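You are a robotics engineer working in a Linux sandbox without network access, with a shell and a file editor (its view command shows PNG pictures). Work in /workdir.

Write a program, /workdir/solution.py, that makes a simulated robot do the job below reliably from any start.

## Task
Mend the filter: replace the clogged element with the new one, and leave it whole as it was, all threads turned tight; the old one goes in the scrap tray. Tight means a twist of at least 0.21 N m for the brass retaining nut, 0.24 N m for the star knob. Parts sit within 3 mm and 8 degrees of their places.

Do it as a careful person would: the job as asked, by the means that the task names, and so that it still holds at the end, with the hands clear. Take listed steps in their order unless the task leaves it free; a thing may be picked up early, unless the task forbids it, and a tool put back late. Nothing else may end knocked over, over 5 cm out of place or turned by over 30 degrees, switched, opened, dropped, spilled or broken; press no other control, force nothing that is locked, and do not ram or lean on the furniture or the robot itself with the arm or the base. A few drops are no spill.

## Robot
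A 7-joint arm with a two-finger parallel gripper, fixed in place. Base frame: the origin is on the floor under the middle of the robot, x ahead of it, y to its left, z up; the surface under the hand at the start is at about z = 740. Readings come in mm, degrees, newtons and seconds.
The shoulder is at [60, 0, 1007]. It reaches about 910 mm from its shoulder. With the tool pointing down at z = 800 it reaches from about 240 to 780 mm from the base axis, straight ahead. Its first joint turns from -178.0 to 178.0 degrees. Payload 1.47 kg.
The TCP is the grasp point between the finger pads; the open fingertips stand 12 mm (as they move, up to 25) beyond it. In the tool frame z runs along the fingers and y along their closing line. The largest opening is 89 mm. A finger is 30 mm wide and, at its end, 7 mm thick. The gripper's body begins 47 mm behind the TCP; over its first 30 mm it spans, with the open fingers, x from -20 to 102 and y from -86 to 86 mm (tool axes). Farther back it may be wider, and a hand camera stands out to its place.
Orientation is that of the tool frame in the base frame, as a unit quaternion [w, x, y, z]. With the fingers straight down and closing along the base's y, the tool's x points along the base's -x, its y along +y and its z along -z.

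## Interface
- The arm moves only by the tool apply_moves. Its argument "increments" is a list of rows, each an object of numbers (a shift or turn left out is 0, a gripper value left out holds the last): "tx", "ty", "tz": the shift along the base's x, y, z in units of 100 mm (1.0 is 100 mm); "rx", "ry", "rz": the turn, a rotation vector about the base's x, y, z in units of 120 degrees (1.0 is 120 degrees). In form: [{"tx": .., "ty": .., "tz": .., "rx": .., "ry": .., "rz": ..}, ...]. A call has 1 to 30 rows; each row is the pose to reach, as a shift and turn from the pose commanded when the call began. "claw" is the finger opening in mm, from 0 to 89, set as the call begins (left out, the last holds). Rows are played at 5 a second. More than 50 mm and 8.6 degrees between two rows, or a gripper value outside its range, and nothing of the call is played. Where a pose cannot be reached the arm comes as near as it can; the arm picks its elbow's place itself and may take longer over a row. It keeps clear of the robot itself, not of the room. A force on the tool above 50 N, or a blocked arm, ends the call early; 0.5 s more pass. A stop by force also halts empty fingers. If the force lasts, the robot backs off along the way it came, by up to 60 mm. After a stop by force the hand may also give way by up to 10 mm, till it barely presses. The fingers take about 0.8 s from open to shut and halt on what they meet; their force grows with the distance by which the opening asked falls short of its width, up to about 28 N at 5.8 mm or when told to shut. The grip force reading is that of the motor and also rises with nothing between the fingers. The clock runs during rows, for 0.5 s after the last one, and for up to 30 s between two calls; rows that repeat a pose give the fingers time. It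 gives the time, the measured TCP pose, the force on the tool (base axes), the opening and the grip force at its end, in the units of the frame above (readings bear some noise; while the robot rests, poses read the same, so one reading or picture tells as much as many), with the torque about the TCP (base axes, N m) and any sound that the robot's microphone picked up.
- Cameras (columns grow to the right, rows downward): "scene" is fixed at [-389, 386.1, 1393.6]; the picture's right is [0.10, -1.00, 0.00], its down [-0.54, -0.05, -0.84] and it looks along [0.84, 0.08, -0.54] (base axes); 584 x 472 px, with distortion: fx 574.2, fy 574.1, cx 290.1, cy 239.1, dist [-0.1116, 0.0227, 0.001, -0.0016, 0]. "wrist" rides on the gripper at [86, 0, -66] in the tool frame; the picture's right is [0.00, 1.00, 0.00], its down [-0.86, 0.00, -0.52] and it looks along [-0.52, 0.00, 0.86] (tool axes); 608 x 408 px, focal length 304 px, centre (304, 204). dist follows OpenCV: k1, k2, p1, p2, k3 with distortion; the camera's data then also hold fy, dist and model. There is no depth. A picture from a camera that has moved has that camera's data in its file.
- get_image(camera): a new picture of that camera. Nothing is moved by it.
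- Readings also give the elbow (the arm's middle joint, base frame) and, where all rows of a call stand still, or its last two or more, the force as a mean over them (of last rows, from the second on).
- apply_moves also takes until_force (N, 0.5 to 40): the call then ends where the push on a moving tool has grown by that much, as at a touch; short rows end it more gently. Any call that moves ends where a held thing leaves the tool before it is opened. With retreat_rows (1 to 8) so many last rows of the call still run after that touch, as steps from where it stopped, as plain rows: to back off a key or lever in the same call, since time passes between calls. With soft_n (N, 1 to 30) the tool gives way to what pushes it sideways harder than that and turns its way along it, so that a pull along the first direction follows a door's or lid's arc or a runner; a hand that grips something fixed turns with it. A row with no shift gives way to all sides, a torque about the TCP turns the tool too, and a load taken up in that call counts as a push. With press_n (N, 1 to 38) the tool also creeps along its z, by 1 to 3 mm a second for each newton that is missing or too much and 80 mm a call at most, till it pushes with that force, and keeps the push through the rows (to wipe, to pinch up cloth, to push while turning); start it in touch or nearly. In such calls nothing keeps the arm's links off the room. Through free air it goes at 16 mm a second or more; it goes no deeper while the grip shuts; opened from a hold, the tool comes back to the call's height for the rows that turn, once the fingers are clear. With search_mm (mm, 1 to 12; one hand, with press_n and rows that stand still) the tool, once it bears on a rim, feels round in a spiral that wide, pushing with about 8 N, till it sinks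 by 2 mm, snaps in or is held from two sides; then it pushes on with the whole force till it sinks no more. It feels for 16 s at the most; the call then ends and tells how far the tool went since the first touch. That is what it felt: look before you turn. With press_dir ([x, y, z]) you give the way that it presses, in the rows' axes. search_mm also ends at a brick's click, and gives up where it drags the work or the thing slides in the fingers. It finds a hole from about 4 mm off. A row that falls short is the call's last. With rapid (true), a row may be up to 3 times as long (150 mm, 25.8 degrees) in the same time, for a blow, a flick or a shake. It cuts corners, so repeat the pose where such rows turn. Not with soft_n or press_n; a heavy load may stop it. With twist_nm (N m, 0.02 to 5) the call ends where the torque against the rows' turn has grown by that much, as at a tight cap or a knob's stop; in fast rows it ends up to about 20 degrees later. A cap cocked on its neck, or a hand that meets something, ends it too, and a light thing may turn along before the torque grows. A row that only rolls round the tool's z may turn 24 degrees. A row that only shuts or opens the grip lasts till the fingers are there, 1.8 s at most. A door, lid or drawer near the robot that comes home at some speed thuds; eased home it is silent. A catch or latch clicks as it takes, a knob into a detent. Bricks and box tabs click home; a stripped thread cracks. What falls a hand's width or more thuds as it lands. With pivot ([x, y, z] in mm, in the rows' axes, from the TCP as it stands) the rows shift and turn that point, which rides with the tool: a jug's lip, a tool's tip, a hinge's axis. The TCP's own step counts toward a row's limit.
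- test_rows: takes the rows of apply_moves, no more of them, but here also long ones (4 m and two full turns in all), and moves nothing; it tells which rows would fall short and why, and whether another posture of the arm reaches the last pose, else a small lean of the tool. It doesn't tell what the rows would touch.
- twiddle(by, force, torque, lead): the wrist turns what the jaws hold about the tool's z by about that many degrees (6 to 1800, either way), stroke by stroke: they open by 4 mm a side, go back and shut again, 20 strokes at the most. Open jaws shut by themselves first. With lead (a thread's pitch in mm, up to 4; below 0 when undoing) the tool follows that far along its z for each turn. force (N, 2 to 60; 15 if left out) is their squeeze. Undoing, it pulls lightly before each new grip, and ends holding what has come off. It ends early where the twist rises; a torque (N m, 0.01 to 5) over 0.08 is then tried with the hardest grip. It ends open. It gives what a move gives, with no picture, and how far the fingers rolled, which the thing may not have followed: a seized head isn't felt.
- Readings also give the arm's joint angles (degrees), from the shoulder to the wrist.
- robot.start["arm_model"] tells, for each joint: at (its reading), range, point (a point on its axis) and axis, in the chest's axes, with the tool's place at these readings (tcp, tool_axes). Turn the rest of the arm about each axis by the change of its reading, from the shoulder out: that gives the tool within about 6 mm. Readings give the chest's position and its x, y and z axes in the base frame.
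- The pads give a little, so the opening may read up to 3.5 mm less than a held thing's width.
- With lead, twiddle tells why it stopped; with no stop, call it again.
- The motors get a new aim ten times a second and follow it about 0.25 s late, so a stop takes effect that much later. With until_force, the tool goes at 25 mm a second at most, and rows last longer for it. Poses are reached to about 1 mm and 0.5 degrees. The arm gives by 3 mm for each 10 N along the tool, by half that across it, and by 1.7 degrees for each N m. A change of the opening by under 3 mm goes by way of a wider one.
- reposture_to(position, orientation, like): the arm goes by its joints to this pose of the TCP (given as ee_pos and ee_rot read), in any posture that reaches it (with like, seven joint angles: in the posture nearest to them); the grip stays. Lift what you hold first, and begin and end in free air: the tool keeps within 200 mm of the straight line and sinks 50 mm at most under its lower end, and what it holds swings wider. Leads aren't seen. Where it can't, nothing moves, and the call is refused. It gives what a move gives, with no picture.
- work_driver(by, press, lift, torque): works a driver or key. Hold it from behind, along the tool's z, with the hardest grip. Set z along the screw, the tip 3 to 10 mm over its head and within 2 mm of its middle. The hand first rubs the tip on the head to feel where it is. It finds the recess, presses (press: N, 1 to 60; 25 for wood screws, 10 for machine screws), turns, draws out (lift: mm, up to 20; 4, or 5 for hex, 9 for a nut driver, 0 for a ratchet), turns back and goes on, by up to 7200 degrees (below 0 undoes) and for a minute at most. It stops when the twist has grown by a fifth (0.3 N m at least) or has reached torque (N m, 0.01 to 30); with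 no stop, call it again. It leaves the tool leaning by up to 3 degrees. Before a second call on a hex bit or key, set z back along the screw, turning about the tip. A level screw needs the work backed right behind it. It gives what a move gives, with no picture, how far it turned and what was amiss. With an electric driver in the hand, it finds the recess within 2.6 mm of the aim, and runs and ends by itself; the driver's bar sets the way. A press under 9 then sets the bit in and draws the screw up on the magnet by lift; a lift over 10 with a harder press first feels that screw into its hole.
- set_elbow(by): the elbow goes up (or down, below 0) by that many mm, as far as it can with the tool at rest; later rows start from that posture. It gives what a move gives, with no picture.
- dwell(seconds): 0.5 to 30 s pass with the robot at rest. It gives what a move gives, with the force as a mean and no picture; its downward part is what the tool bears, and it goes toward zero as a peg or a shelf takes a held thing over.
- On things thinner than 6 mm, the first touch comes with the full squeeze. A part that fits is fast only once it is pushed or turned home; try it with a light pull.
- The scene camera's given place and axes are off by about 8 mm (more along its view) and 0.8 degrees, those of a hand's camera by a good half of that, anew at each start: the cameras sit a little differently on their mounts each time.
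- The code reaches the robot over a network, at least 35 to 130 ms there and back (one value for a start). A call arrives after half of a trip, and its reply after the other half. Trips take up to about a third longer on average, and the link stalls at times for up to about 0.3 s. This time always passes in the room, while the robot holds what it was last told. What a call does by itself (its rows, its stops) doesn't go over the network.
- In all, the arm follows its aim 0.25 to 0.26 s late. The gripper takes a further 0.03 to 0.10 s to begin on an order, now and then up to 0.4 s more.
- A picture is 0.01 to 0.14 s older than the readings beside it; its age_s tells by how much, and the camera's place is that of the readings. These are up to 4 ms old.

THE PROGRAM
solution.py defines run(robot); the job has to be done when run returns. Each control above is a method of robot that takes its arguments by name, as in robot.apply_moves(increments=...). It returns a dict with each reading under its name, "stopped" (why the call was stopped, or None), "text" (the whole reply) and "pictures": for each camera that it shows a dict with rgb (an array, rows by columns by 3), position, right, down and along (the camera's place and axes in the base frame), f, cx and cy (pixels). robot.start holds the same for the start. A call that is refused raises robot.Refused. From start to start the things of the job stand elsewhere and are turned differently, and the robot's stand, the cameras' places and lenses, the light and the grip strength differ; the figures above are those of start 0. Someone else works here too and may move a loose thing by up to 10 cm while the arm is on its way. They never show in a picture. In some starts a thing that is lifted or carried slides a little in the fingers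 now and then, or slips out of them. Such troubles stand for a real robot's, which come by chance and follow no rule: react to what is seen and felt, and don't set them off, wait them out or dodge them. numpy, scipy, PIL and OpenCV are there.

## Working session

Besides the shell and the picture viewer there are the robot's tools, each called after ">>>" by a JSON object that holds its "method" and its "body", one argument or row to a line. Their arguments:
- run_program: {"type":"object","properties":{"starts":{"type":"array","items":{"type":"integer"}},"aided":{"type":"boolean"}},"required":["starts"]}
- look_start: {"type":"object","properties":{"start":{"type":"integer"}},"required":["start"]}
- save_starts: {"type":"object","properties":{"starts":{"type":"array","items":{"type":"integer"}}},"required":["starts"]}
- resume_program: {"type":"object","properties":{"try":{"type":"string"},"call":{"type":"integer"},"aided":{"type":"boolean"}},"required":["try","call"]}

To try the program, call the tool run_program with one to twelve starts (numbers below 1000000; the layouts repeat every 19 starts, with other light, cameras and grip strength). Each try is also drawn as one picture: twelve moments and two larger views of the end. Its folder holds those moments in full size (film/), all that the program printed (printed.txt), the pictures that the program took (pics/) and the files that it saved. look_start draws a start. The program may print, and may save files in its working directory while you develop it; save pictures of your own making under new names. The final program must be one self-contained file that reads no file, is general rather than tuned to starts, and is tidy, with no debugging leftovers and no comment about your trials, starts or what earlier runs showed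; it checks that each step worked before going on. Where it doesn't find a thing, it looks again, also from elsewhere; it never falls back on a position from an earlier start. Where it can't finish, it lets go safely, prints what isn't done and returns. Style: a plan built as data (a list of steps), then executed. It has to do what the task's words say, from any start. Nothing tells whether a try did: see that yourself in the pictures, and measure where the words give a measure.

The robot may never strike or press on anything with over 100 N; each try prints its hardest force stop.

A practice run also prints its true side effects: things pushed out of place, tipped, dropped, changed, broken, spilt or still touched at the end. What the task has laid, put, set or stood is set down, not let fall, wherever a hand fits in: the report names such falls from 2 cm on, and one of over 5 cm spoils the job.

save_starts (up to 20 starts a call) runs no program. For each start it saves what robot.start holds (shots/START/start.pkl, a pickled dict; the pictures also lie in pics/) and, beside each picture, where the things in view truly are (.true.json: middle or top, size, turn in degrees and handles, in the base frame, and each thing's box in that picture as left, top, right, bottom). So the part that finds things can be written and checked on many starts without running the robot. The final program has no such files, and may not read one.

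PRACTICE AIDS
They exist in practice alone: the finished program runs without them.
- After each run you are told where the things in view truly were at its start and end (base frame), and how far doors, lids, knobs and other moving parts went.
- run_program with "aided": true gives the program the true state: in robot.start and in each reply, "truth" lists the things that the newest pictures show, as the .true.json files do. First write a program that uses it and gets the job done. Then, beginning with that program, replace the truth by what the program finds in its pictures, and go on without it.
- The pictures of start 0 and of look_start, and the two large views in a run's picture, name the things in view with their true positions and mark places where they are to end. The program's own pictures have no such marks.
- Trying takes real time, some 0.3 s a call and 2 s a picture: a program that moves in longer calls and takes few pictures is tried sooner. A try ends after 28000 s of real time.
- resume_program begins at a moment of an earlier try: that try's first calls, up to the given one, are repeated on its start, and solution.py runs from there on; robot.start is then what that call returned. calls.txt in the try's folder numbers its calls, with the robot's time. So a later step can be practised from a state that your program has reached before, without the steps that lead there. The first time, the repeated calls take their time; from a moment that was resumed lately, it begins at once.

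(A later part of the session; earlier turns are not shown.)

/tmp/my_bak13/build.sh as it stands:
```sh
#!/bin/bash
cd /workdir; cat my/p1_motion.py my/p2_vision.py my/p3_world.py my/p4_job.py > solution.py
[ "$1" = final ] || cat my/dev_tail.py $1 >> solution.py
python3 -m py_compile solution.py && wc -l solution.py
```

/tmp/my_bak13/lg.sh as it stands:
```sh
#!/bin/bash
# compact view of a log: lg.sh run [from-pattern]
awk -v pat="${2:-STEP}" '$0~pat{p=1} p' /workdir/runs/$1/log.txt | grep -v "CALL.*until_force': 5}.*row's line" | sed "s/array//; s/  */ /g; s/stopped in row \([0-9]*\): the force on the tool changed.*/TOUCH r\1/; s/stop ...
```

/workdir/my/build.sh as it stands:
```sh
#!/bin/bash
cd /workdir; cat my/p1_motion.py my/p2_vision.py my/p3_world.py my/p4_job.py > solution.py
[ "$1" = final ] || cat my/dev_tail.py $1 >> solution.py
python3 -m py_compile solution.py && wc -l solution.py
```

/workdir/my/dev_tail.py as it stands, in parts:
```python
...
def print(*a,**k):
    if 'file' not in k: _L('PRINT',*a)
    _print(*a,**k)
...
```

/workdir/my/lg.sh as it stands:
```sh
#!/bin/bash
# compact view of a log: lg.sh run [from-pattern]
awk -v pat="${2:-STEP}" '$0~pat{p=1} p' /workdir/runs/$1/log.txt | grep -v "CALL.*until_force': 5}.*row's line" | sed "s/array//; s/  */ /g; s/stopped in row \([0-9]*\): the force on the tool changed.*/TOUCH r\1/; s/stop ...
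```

View /workdir/my/ends047.png

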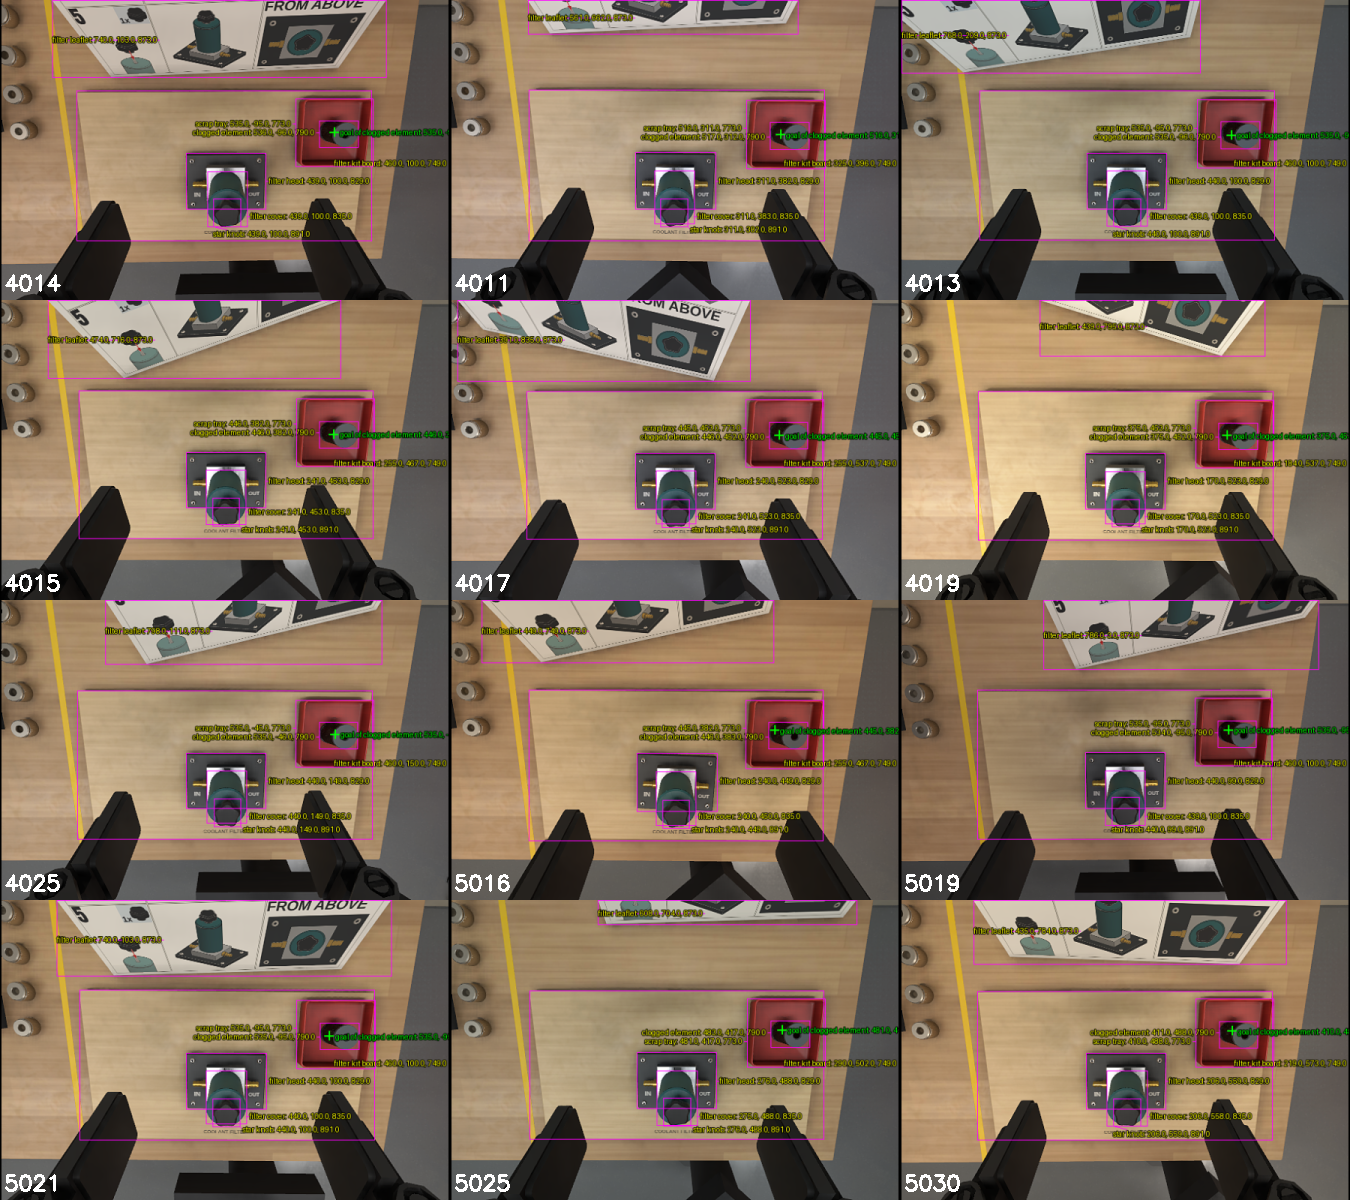

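>>> {"method": "run_program", "body": {
  "starts": [4013,4015,4017],
  "aided": true
}}

```text
start 4013: the program ran to its end; ended at 601 s after 262 calls; force stops 0; side effects: none; picture: runs/048_start4013/film.png
truly, at the start (base frame, mm): element middle [537.0, 148.0, 786.0], turned -90.0 degrees; filter cover middle [440.0, 100.0, 835.0], turned -90.0 degrees; star knob middle [440.0, 100.0, 891.0], turned -90.0 degrees; scrap tray top [535.0, -95.0, 762.0], turned -90.0 degrees; filter head middle [440.0, 100.0, 829.0], turned -90.0 degrees; filter kit board middle [460.0, 100.0, 749.0], turned -90.0 degrees; scrap tray middle [535.0, -95.0, 773.0], turned -90.0 degrees
truly, at the end (base frame, mm): element middle [537.0, 148.0, 786.0], turned -90.0 degrees; filter cover middle [440.0, 100.0, 835.0], turned -90.0 degrees; star knob middle [483.0, 246.0, 772.0], turned 31.0 degrees; scrap tray top [535.0, -95.0, 762.0], turned -90.0 degrees; filter head middle [440.0, 100.0, 829.0], turned -90.0 degrees; filter kit board middle [460.0, 100.0, 749.0], turned -90.0 degrees; filter leaflet middle [768.0, 209.0, 873.0], turned -82.0 degrees; knurled collet nut middle [672.0, 480.0, 752.0], turned 90.0 degrees; red banded ball mill middle [655.0, 549.0, 781.0], turned -90.0 degrees; green banded chamfer mill middle [703.0, 549.0, 781.0], turned -90.0 degrees; scrap tray middle [535.0, -95.0, 773.0], turned -90.0 degrees; blue banded twist drill middle [751.0, 549.0, 781.0], turned -90.0 degrees; white collet middle [703.0, 601.0, 760.0], turned -90.0 degrees; green collet middle [751.0, 601.0, 760.0], turned -90.0 degrees
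refind: the star knob is nowhere to be seen
drag False 20 moved 66 tilt 0
drag False -20 moved 10 tilt 40
drag True 20 moved 32 tilt 40
The filter has its new element and both threads are tight.
t 601.4 calls 262 pics 84

start 4015: the program ran to its end; ended at 558 s after 244 calls; force stops 0; side effects: none; picture: runs/048_start4015/film.png
truly, at the start (base frame, mm): element middle [279.0, 569.0, 786.0], turned -94.0 degrees; filter cover middle [240.0, 453.0, 835.0], turned -45.0 degrees; star knob middle [240.0, 453.0, 891.0], turned -45.0 degrees; scrap tray top [445.0, 382.0, 762.0], turned -45.0 degrees; filter head middle [240.0, 453.0, 829.0], turned -45.0 degrees; filter kit board middle [255.0, 467.0, 749.0], turned -45.0 degrees
truly, at the end (base frame, mm): element middle [279.0, 569.0, 786.0], turned -94.0 degrees; filter cover middle [240.0, 452.0, 835.0], turned -45.0 degrees; star knob middle [122.0, 592.0, 769.0], turned 105.0 degrees; scrap tray top [445.0, 382.0, 762.0], turned -45.0 degrees; filter head middle [240.0, 452.0, 829.0], turned -45.0 degrees; filter kit board middle [255.0, 467.0, 749.0], turned -45.0 degrees; knurled collet nut middle [42.0, 792.0, 752.0], turned 135.0 degrees; knurled collet nut middle [89.0, 839.0, 752.0], turned 135.0 degrees; white banded end mill middle [7.0, 854.0, 781.0], turned -45.0 degrees; knurled collet nut middle [136.0, 885.0, 752.0], turned 135.0 degrees; yellow banded spot drill middle [41.0, 888.0, 781.0], turned -45.0 degrees; red banded ball mill middle [75.0, 922.0, 781.0], turned -45.0 degrees; yellow collet middle [-30.0, 891.0, 760.0], turned -45.0 degrees; knurled collet nut middle [182.0, 932.0, 752.0], turned 135.0 degrees; blue collet middle [4.0, 925.0, 760.0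], turned -45.0 degrees; green banded chamfer mill middle [109.0, 956.0, 781.0], turned -45.0 degrees
refind: the star knob is nowhere to be seen
drag False 20 moved 10 tilt 40
drag False -20 moved 10 tilt 0
drag True 20 moved 34 tilt 0
The filter has its new element and both threads are tight.
t 557.8 calls 244 pics 77

start 4017: the program ran to its end; ended at 540 s after 237 calls; force stops 0; side effects: none; picture: runs/048_start4017/film.png
truly, at the start (base frame, mm): element middle [148.0, 589.0, 786.0], turned 123.0 degrees; filter cover middle [240.0, 523.0, 835.0], turned -45.0 degrees; star knob middle [240.0, 523.0, 891.0], turned -45.0 degrees; scrap tray top [445.0, 453.0, 762.0], turned -45.0 degrees; filter head middle [240.0, 523.0, 829.0], turned -45.0 degrees; filter kit board middle [255.0, 537.0, 749.0], turned -45.0 degrees
truly, at the end (base frame, mm): filter cover middle [240.0, 523.0, 835.0], turned -45.0 degrees; star knob middle [323.0, 453.0, 769.0], turned 40.0 degrees; scrap tray top [446.0, 453.0, 762.0], turned -45.0 degrees; filter head middle [240.0, 523.0, 829.0], turned -45.0 degrees; filter kit board middle [255.0, 537.0, 749.0], turned -45.0 degrees; scrap tray middle [446.0, 453.0, 773.0], turned -45.0 degrees; filter leaflet middle [391.0, 835.0, 873.0], turned -57.0 degrees
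refind: the star knob is nowhere to be seen
drag False 20 moved 10 tilt 40
drag False -20 moved 9 tilt 0
drag True 20 moved 38 tilt 0
The filter has its new element and both threads are tight.
t 539.5 calls 237 pics 73
```

```bash
cd /workdir; my/build.sh final; cmp solution.py /tmp/final_v6.py && echo same; for r in runs/048_*; do echo == $r; my/lg.sh $(basename $r) "STEP stale" 170 | sed 's/\[(.*)\] //' | grep -v "guess1" | head -50; done
```

```text
1808 solution.py
same
== runs/048_start4013
[106 t188] ==== STEP stale
[106 t188] ==== STEP refind
[114 t205] v24 guess3 knob 0 None None None
[122 t225] v28 guess3 knob 0.34 err [ 74. -105.7
[130 t251] v32 guess3 knob 0.41 err [ 73.6 -102.
[139 t278] v36 guess3 knob 0.21 err [ 81.1 -91.7 
[148 t303] v40 guess3 knob 0.12 err [ 86.3 -116.1
[157 t329] v44 guess3 knob 0.34 err [ 6. -204. 
[165 t354] v48 guess3 knob 0.37 err [ 75.1 -105.
[174 t380] v52 guess3 knob 0.24 err [ 27.9 -135.
[183 t406] v56 guess3 filter 0.83 err [ -0.3 0.3 -66.4] tilt 0.0/0 [-0. -0. 5.]
[190 t422] v59 guess3 tray 0.8 err [-0.3 0.2 -0.1] tilt 0.0/0 [195. 95. 15.]
[197 t440] v62 guess3 new 0.04 err [-77.3 75.8 -8.1] tilt 90.0/0 [-124. 20. 20.]
[206 t462] v67 guess3 new 0.77 err [-0.2 0.2 -0.1] tilt 0.0/0 [-48. 97. 28.]
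[206 t462] PRINT refind: the star knob is nowhere to be seen
[217 t486] v71 guess3 knob 0.89 err [ 0.3 -0.1 0.4] tilt 0.0/0 [-151. 19. 12.]
[217 t486] ==== STEP drag
[217 t486] SHOVE False knob tilt 0 at [-151. 19. 12.] tips [-144. 27. 25.] by [28. 34. 0.] lean 20
[221 t498]  {'press_n': 4} [499.5, 216.8, 785.9] F [0.1, 0.1, 0.4] T -0.03 gap 0.0 | None | 
[230 t520] v74 guess3 knob 0 None None None
[238 t537] v78 guess3 knob 0.87 err [ 0.1 -0.2 0.4] tilt 0.0/0 [-149. 85. 12.]
[238 t537] PRINT drag False 20 moved 66 tilt 0
[238 t537] ==== STEP drag
[238 t537] SHOVE False knob tilt 0 at [-149. 85. 12.] tips [-149. 75. 25.] by [ -0. -44. 0.] lean 20
[241 t544]  {'until_force': 3} [524.4, 248.2, 808.8] F [0.1, 0.3, 0.4] T -0.02 gap 0.0 | TOUCH r22
[242 t549]  {'press_n': 4} [478.3, 248.4, 803.7] F [0.6, 0.2, 0.1] T 0.01 gap 0.0 | None | 
[250 t569] v81 guess3 knob 0.82 err [-0.2 -0.3 -0.2] tilt 40.0/41 [-147. 76. 14.]
[250 t569] PRINT drag False -20 moved 10 tilt 40
[250 t569] ==== STEP push
[250 t569] SHOVE True knob tilt 40 at [-147. 76. 14.] tips [-146. 123. 12.] by [ -0. -44. 0.] lean 20
[254 t582]  {'press_n': 4} [520.6, 247.1, 786.0] F [6.7, 0.1, 7.8] T 0.01 gap 0.0 | None | 
[262 t601] v84 guess3 knob 0.85 err [ 0.4 -0.1 -0.2] tilt 40.0/41 [-146. 43. 14.]
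[262 t601] PRINT drag True 20 moved 32 tilt 40
[262 t601] PRINT The filter has its new element and both threads are tight.
[262 t601] PRINT t 601.4 calls 262 pics 84
== runs/048_start4015
[106 t183] ==== STEP stale
[106 t183] ==== STEP refind
[114 t199] v24 guess3 knob 0.34 err [133.5 -2.9 
[122 t223] v28 guess3 knob 0.31 err [130.9 -7.1 
[130 t248] v32 guess3 knob 0.4 err [124. -2.8 20
[141 t279] v37 guess3 knob 0.18 err [143.6 -7.6 6
[149 t304] v41 guess3 knob 0.39 err [ 147.3 -14
[157 t329] v45 guess3 knob 0.3 err [130.6 -3.5 
[165 t355] v49 guess3 knob 0.3 err [ 77.1 -61.1 
[174 t381] v53 guess3 filter 0.85 err [ 0.2 0.1 -66.2] tilt 0.0/0 [ 0. -0. 5.]
[181 t397] v56 guess3 tray 0.86 err [ 0.7 -0.5 0. ] tilt 0.0/0 [195. 95. 15.]
[188 t415] v59 guess3 new 0.04 err [-108.2 -13.6 -8. ] tilt 90.0/0 [-122. 23. 20.]
[197 t436] v64 guess3 new 0.75 err [0.2 0.2 0. ] tilt 0.0/0 [-55. 110. 28.]
[197 t436] PRINT refind: the star knob is nowhere to be seen
[208 t461] v68 guess3 knob 0.89 err [ 0.2 -0.4 0.5] tilt 0.0/0 [-149. 19. 12.]
[208 t461] ==== STEP drag
[208 t461] SHOVE False knob tilt 0 at [-149. 19. 12.] tips [-155. 27. 25.] by [-25. 36. 0.] lean 20
[211 t469]  {'until_force': 3} [148.4, 573.3, 808.6] F [-0.8, 0.3, 0.2] T -0.01 gap 0.0 | TOUCH r22
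[212 t474]  {'press_n': 4} [156.1, 617.9, 804.0] F [-0.3, -0.2, 0.0] T 0.02 gap 0.0 | None | 
[220 t493] v71 guess3 knob 0.86 err [-0.3 0.5 -0. ] tilt 40.0/41 [-153. 28. 14.]
[220 t493] PRINT drag False 20 moved 10 tilt 40
[220 t493] ==== STEP drag
[220 t493] SHOVE False knob tilt 40 at [-153. 28. 14.] tips [-150. 19. 36.] by [ 11. -42. 0.] lean 20
[223 t500]  {'until_force': 3} [151.3, 578.1, 815.9] F [0.4, -0.2, 1.7] T 0.03 gap 0.1 | TOUCH r23
[224 t506]  {'press_n': 4} [126.9, 535.7, 801.4] F [-0.6, 0.2, 0.9] T -0.02 gap 0.1 | None | 
[232 t526] v74 guess3 knob 0.9 err [0. 0.5 0.5] tilt 0.0/0 [-149. 19. 12.]
[232 t526] PRINT drag False -20 moved 10 tilt 0
[232 t526] ==== STEP push
[232 t526] SHOVE True knob tilt 0 at [-149. 19. 12.] tips [-110. 24. 12.] by [-43. 11. 0.] lean 20
[235 t532]  {'until_force': 3} [173.9, 544.2, 786.0] F [-0.2, 0.5, 1.4] T 0.03 gap 0.0 | TOUCH r23
[236 t537]  {'press_n': 4} [152.9, 582.3, 786.1] F [0.6, -3.2, 4.2] T -0.02 gap 0.0 | None | 
[244 t558] v77 guess3 knob 0.89 err [-0.5 -0. 0.5] tilt 0.0/0 [-183. 14. 12.]
[244 t558] PRINT drag True 20 moved 34 tilt 0
[244 t558] PRINT The filter has its new element and both threads are tight.
[244 t558] PRINT t 557.8 calls 244 pics 77
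== runs/048_start4017
[106 t186] ==== STEP stale
[106 t186] ==== STEP refind
[116 t207] v25 guess3 knob 0.34 err [-167.3 170.
[124 t232] v29 guess3 knob 0.24 err [-160.1 170.6 0.1
[135 t263] v34 guess3 knob 0.23 err [-131.7 162
[143 t290] v38 guess3 knob 0.4 err [-17. 85.2 13.
[151 t315] v42 guess3 knob 0.14 err [-178.2 170
[158 t336] v45 guess3 filter 0.79 err [ 0.5 0.4 -66.7] tilt 0.0/0 [-0. 0. 5.]
[165 t352] v48 guess3 tray 0.84 err [ 0.5 -0.5 -0.4] tilt 0.0/0 [195. 95. 15.]
[172 t368] v51 guess3 new 0.04 err [ 145.2 -152.4 -8.4] tilt 90.0/0 [ 98. -24. 20.]
[181 t391] v56 guess3 new 0.75 err [-0.1 -0.2 -0.4] tilt 0.0/0 [-112. -19. 28.]
[181 t391] PRINT refind: the star knob is nowhere to be seen
[192 t416] v60 guess3 knob 0.42 err [-90. 159.1
[200 t440] v64 guess3 knob 0.91 err [-0.3 0.1 0.1] tilt 0.0/0 [125. -24. 12.]
[200 t440] ==== STEP drag
[200 t440] SHOVE False knob tilt 0 at [125. -24. 12.] tips [120. -16. 25.] by [-25. 36. 0.] lean 20
[203 t449]  {'until_force': 3} [311.7, 418.1, 809.0] F [0.5, 0.2, -0.5] T -0.01 gap 0.1 | TOUCH r21
[204 t454]  {'press_n': 4} [319.9, 463.9, 802.6] F [0.4, 0.1, -0.5] T -0.01 gap 0.1 | None | 
[212 t473] v67 guess3 knob 0.82 err [-0.2 -0.4 -0.5] tilt 40.0/41 [119. -17. 14.]
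[212 t473] PRINT drag False 20 moved 10 tilt 40
[212 t473] ==== STEP drag
[212 t473] SHOVE False knob tilt 40 at [119. -17. 14.] tips [125. -25. 36.] by [ 25. -36. 0.] lean 20
[215 t481]  {'until_force': 3} [313.1, 425.0, 815.8] F [0.5, 1.0, 0.3] T 0.06 gap 0.0 | TOUCH r23
[216 t487]  {'press_n': 4} [304.2, 376.0, 801.3] F [0.0, 0.3, -0.1] T 0.03 gap 0.0 | None | 
[224 t505] v70 guess3 knob 0.9 err [-0.3 0.5 0.1] tilt 0.0/0 [125. -24. 12.]
[224 t505] PRINT drag False -20 moved 9 tilt 0
[224 t505] ==== STEP push
[224 t505] SHOVE True knob tilt 0 at [125. -24. 12.] tips [134. -61. 12.] by [-25. 36. 0.] lean 20
[228 t517]  {'until_force': 3} [297.0, 384.4, 786.0] F [-0.2, -0.5, -0.1] T -0.01 gap 0.0 | TOUCH r23
[229 t522]  {'press_n': 4} [304.3, 427.1, 785.8] F [-1.3, -3.4, 4.0] T -0.02 gap 0.0 | None | 
[237 t540] v73 guess3 knob 0.84 err [0.7 0.2 0.1] tilt 0.0/0 [108. 10. 12.]
[237 t540] PRINT drag True 20 moved 38 tilt 0
[237 t540] PRINT The filter has its new element and both threads are tight.
[237 t540] PRINT t 539.5 calls 237 pics 73
```

>>> {"method": "run_program", "body": {
  "starts": [5017,5023,5027,5028,5029,5031,5033,5034]
}}

```text
start 5017: the program ran to its end; ended at 757 s after 468 calls; force stops 0; side effects: none; picture: runs/049_start5017/film.png
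truly, at the start (base frame, mm): element middle [502.0, 439.0, 786.0], turned 24.0 degrees; filter cover middle [440.0, 200.0, 835.0], turned -90.0 degrees; star knob middle [440.0, 200.0, 891.0], turned -90.0 degrees; scrap tray top [535.0, 5.0, 762.0], turned -90.0 degrees; filter head middle [440.0, 200.0, 829.0], turned -90.0 degrees; filter kit board middle [460.0, 200.0, 749.0], turned -90.0 degrees; scrap tray middle [535.0, 5.0, 773.0], turned -90.0 degrees
truly, at the end (base frame, mm): filter cover middle [440.0, 201.0, 835.0], turned -90.0 degrees; star knob middle [440.0, 200.0, 891.0], turned 55.0 degrees; clogged element middle [536.0, 5.0, 790.0], turned 180.0 degrees; scrap tray top [535.0, 5.0, 762.0], turned -90.0 degrees; filter head middle [440.0, 200.0, 829.0], turned -90.0 degrees; filter kit board middle [460.0, 200.0, 749.0], turned -90.0 degrees; scrap tray middle [535.0, 5.0, 773.0], turned -90.0 degrees; filter leaflet middle [814.0, 125.0, 873.0], turned -100.0 degrees
The retaining nut is turned tight, to 0.49 N m.
The star knob is turned tight, to 0.43 N m.
The filter has its new element and both threads are tight.

start 5023: the program ran to its end; ended at 927 s after 555 calls; force stops 0; side effects: none; picture: runs/049_start5023/film.png
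truly, at the start (base frame, mm): element middle [245.0, 780.0, 786.0], turned -178.0 degrees; filter cover middle [276.0, 559.0, 835.0], turned -45.0 degrees; star knob middle [276.0, 559.0, 891.0], turned -45.0 degrees; scrap tray top [481.0, 488.0, 762.0], turned -45.0 degrees; scrap tray middle [481.0, 488.0, 773.0], turned -45.0 degrees
truly, at the end (base frame, mm): filter cover middle [276.0, 559.0, 835.0], turned -46.0 degrees; star knob middle [276.0, 558.0, 891.0], turned 105.0 degrees; clogged element middle [481.0, 489.0, 790.0], turned -131.0 degrees; scrap tray top [481.0, 488.0, 762.0], turned -45.0 degrees; filter head middle [276.0, 558.0, 829.0], turned -45.0 degrees; filter kit board middle [290.0, 573.0, 749.0], turned -45.0 degrees; filter leaflet middle [517.0, 805.0, 873.0], turned -42.0 degrees; scrap tray middle [481.0, 488.0, 773.0], turned -45.0 degrees
lift the cover off: the cover slipped out of the fingers
unscrew the retaining nut: the retaining nut slipped out of the fingers
put the new element on: the new element slipped out of the fingers
put the retaining nut on: the retaining nut slipped out of the fingers
The retaining nut is turned tight, to 0.54 N m.
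The star knob is turned tight, to 0.44 N m.
The filter has its new element and both threads are tight.

start 5027: the program ran to its end; ended at 768 s after 444 calls; force stops 0; side effects: none; picture: runs/049_start5027/film.png
truly, at the start (base frame, mm): element middle [95.0, 621.0, 786.0], turned -155.0 degrees; filter cover middle [205.0, 488.0, 835.0], turned -45.0 degrees; star knob middle [205.0, 488.0, 891.0], turned -45.0 degrees; scrap tray top [410.0, 417.0, 762.0], turned -45.0 degrees; scrap tray middle [410.0, 417.0, 773.0], turned -45.0 degrees; filter head middle [205.0, 488.0, 829.0], turned -45.0 degrees; filter kit board middle [219.0, 502.0, 749.0], turned -45.0 degrees; filter leaflet middle [499.0, 686.0, 873.0], turned -42.0 degrees
truly, at the end (base frame, mm): filter cover middle [207.0, 488.0, 835.0], turned -45.0 degrees; star knob middle [206.0, 488.0, 891.0], turned 99.0 degrees; clogged element middle [411.0, 418.0, 790.0], turned -129.0 degrees; scrap tray top [410.0, 417.0, 762.0], turned -45.0 degrees; filter head middle [206.0, 488.0, 829.0], turned -45.0 degrees; filter kit board middle [219.0, 502.0, 749.0], turned -45.0 degrees; filter leaflet middle [499.0, 686.0, 873.0], turned -42.0 degrees; scrap tray middle [410.0, 417.0, 773.0], turned -45.0 degrees
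The retaining nut is turned tight, to 0.44 N m.
The star knob is turned tight, to 0.41 N m.
The filter has its new element and both threads are tight.

start 5028: the program ran to its end; ended at 739 s after 446 calls; force stops 0; side effects: none; picture: runs/049_start5028/film.png
truly, at the start (base frame, mm): element middle [484.0, 251.0, 786.0], turned -141.0 degrees; filter cover middle [440.0, 50.0, 835.0], turned -90.0 degrees; star knob middle [440.0, 50.0, 891.0], turned -90.0 degrees; scrap tray top [535.0, -145.0, 762.0], turned -90.0 degrees; scrap tray middle [535.0, -145.0, 773.0], turned -90.0 degrees; filter head middle [440.0, 50.0, 829.0], turned -90.0 degrees
truly, at the end (base frame, mm): filter cover middle [440.0, 50.0, 835.0], turned -88.0 degrees; star knob middle [440.0, 49.0, 891.0], turned 62.0 degrees; clogged element middle [536.0, -146.0, 790.0], turned 163.0 degrees; scrap tray top [535.0, -145.0, 762.0], turned -90.0 degrees; filter head middle [440.0, 49.0, 829.0], turned -90.0 degrees; filter kit board middle [460.0, 50.0, 749.0], turned -90.0 degrees; filter leaflet middle [785.0, -14.0, 873.0], turned -80.0 degrees; scrap tray middle [535.0, -145.0, 773.0], turned -90.0 degrees
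The retaining nut is turned tight, to 0.51 N m.
The star knob is turned tight, to 0.47 N m.
The filter has its new element and both threads are tight.

start 5029: the program ran to its end; ended at 731 s after 450 calls; force stops 0; side effects: none; picture: runs/049_start5029/film.png
truly, at the start (base frame, mm): element middle [142.0, 558.0, 786.0], turned -71.0 degrees; filter cover middle [240.0, 453.0, 835.0], turned -45.0 degrees; star knob middle [240.0, 453.0, 891.0], turned -45.0 degrees; scrap tray top [445.0, 382.0, 762.0], turned -45.0 degrees; scrap tray middle [445.0, 382.0, 773.0], turned -45.0 degrees; filter head middle [240.0, 453.0, 829.0], turned -45.0 degrees; filter kit board middle [255.0, 467.0, 749.0], turned -45.0 degrees; filter leaflet middle [586.0, 642.0, 873.0], turned -44.0 degrees
truly, at the end (base frame, mm): filter cover middle [240.0, 453.0, 835.0], turned -45.0 degrees; star knob middle [241.0, 452.0, 891.0], turned 101.0 degrees; clogged element middle [445.0, 381.0, 790.0], turned -136.0 degrees; scrap tray top [446.0, 382.0, 762.0], turned -45.0 degrees; filter head middle [241.0, 452.0, 829.0], turned -45.0 degrees; filter kit board middle [255.0, 467.0, 749.0], turned -45.0 degrees; scrap tray middle [446.0, 382.0, 773.0], turned -45.0 degrees; filter leaflet middle [586.0, 642.0, 873.0], turned -44.0 degrees
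The retaining nut is turned tight, to 0.42 N m.
The star knob is turned tight, to 0.40 N m.
The filter has its new element and both threads are tight.

start 5031: the program ran to its end; ended at 737 s after 446 calls; force stops 0; side effects: none; picture: runs/049_start5031/film.png
truly, at the start (base frame, mm): element middle [490.0, 386.0, 786.0], turned 99.0 degrees; filter cover middle [440.0, 250.0, 835.0], turned -90.0 degrees; star knob middle [440.0, 250.0, 891.0], turned -90.0 degrees; scrap tray top [535.0, 55.0, 762.0], turned -90.0 degrees; scrap tray middle [535.0, 55.0, 773.0], turned -90.0 degrees; filter head middle [440.0, 250.0, 829.0], turned -90.0 degrees; filter kit board middle [460.0, 250.0, 749.0], turned -90.0 degrees
truly, at the end (base frame, mm): filter cover middle [440.0, 249.0, 835.0], turned -94.0 degrees; star knob middle [440.0, 249.0, 891.0], turned 58.0 degrees; clogged element middle [535.0, 55.0, 790.0], turned -174.0 degrees; scrap tray top [535.0, 55.0, 762.0], turned -90.0 degrees; filter head middle [440.0, 249.0, 829.0], turned -91.0 degrees; filter kit board middle [460.0, 250.0, 749.0], turned -90.0 degrees; scrap tray middle [535.0, 55.0, 773.0], turned -90.0 degrees; filter leaflet middle [819.0, 155.0, 873.0], turned -109.0 degrees
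The retaining nut is turned tight, to 0.47 N m.
The star knob is turned tight, to 0.46 N m.
The filter has its new element and both threads are tight.

start 5033: the program ran to its end; ended at 765 s after 449 calls; force stops 0; side effects: none; picture: runs/049_start5033/film.png
truly, at the start (base frame, mm): element middle [452.0, 219.0, 786.0], turned -34.0 degrees; filter cover middle [440.0, 100.0, 835.0], turned -90.0 degrees; star knob middle [440.0, 100.0, 891.0], turned -90.0 degrees; scrap tray top [535.0, -95.0, 762.0], turned -90.0 degrees; filter head middle [440.0, 100.0, 829.0], turned -90.0 degrees; filter kit board middle [460.0, 100.0, 749.0], turned -90.0 degrees; scrap tray middle [535.0, -95.0, 773.0], turned -90.0 degrees
truly, at the end (base frame, mm): filter cover middle [441.0, 100.0, 835.0], turned -90.0 degrees; star knob middle [440.0, 100.0, 891.0], turned 58.0 degrees; clogged element middle [535.0, -96.0, 790.0], turned 169.0 degrees; scrap tray top [535.0, -95.0, 762.0], turned -90.0 degrees; filter head middle [440.0, 100.0, 829.0], turned -90.0 degrees; filter kit board middle [460.0, 100.0, 749.0], turned -90.0 degrees; scrap tray middle [535.0, -95.0, 773.0], turned -90.0 degrees; filter leaflet middle [806.0, 71.0, 873.0], turned -104.0 degrees
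The retaining nut is turned tight, to 0.47 N m.
The star knob is turned tight, to 0.43 N m.
The filter has its new element and both threads are tight.

start 5034: the program ran to its end; ended at 803 s after 462 calls; force stops 0; side effects: none; picture: runs/049_start5034/film.png
truly, at the start (base frame, mm): element middle [329.0, 671.0, 786.0], turned -132.0 degrees; filter cover middle [311.0, 523.0, 835.0], turned -45.0 degrees; star knob middle [311.0, 523.0, 891.0], turned -45.0 degrees; scrap tray top [516.0, 453.0, 762.0], turned -45.0 degrees; filter head middle [311.0, 523.0, 829.0], turned -45.0 degrees
truly, at the end (base frame, mm): filter cover middle [312.0, 523.0, 835.0], turned -44.0 degrees; star knob middle [311.0, 523.0, 891.0], turned 103.0 degrees; clogged element middle [517.0, 453.0, 790.0], turned -135.0 degrees; scrap tray top [516.0, 452.0, 762.0], turned -45.0 degrees; filter head middle [311.0, 523.0, 829.0], turned -45.0 degrees; filter kit board middle [325.0, 537.0, 749.0], turned -45.0 degrees; filter leaflet middle [613.0, 684.0, 873.0], turned -41.0 degrees; scrap tray middle [516.0, 452.0, 773.0], turned -45.0 degrees
The retaining nut is turned tight, to 0.42 N m.
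The star knob is turned tight, to 0.46 N m.
The filter has its new element and both threads are tight.
```

```bash
cd /workdir; python3 - <<'E'
import cv2,numpy as np,ast,re
L=[]
for s in (5017,5023,5027,5028,5029,5031,5033,5034):
    im=cv2.imread(f'runs/049_start{s}/film.png')[600:,660:1260]; im=cv2.resize(im,(450,300),interpolation=cv2.INTER_AREA)
    cv2.putText(im,str(s),(4,290),0,.7,(255,255,255),2); L.append(im)
cv2.imwrite('my/ends049.png',np.vstack([np.hstack(L[i:i+4]) for i in (0,4)]))
src=open('solution.py').read(); t=ast.parse(src)
print('unused:',[n.name for n in ast.walk(t) if isinstance(n,(ast.FunctionDef,ast.ClassDef)) and not n.name.startswith('__') and len(re.findall(r'\b'+n.name+r'\b',src))<2])
E
cmp solution.py runs/049_start5034/solution.py && cmp solution.py runs/047_start4011/solution.py && echo "same file as tried"; grep -nE "\bopen\(|pickle|truth|debug|TODO|practice|trial|start [0-9]|^import|^from|print\(" solution.py; cat runs/04[79]_*/printed.txt | grep -c slipped; grep -l slipped runs/04[79]_*/printed.txt; cat runs/04[79]_*/printed.txt | grep -o "0\.[0-9]* N m" | sort | sed -n '1p;$p'
```

```text
unused: []
same file as tried
7:from contextlib import suppress
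8:from copy import copy
9:from dataclasses import dataclass
10:from itertools import chain, islice, product
12:import cv2
13:import numpy as np
14:from scipy.spatial.transform import Rotation
1662:                print(f"The {part.name} is turned tight, to {max(twists):.2f} N m.")
1796:            print(f"{step.aim}: {trouble}")
1806:            print("Not done: " + "; ".join(left.aim for left in PLAN[i:]))
1808:    print("The filter has its new element and both threads are tight.")
9
runs/047_start4011/printed.txt
runs/047_start4014/printed.txt
runs/047_start5016/printed.txt
runs/047_start5019/printed.txt
runs/049_start5023/printed.txt
0.40 N m
0.61 N m
```

View /workdir/my/ends049.png

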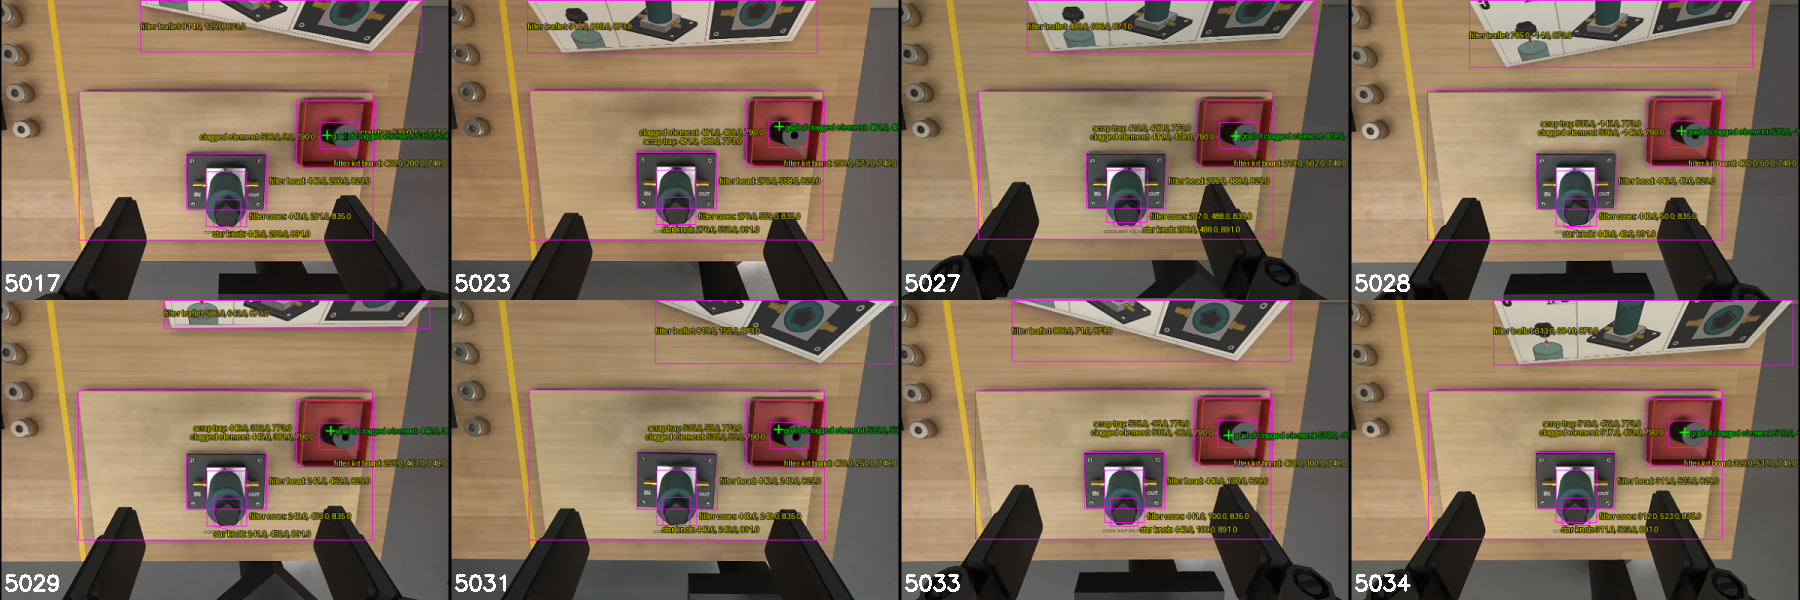

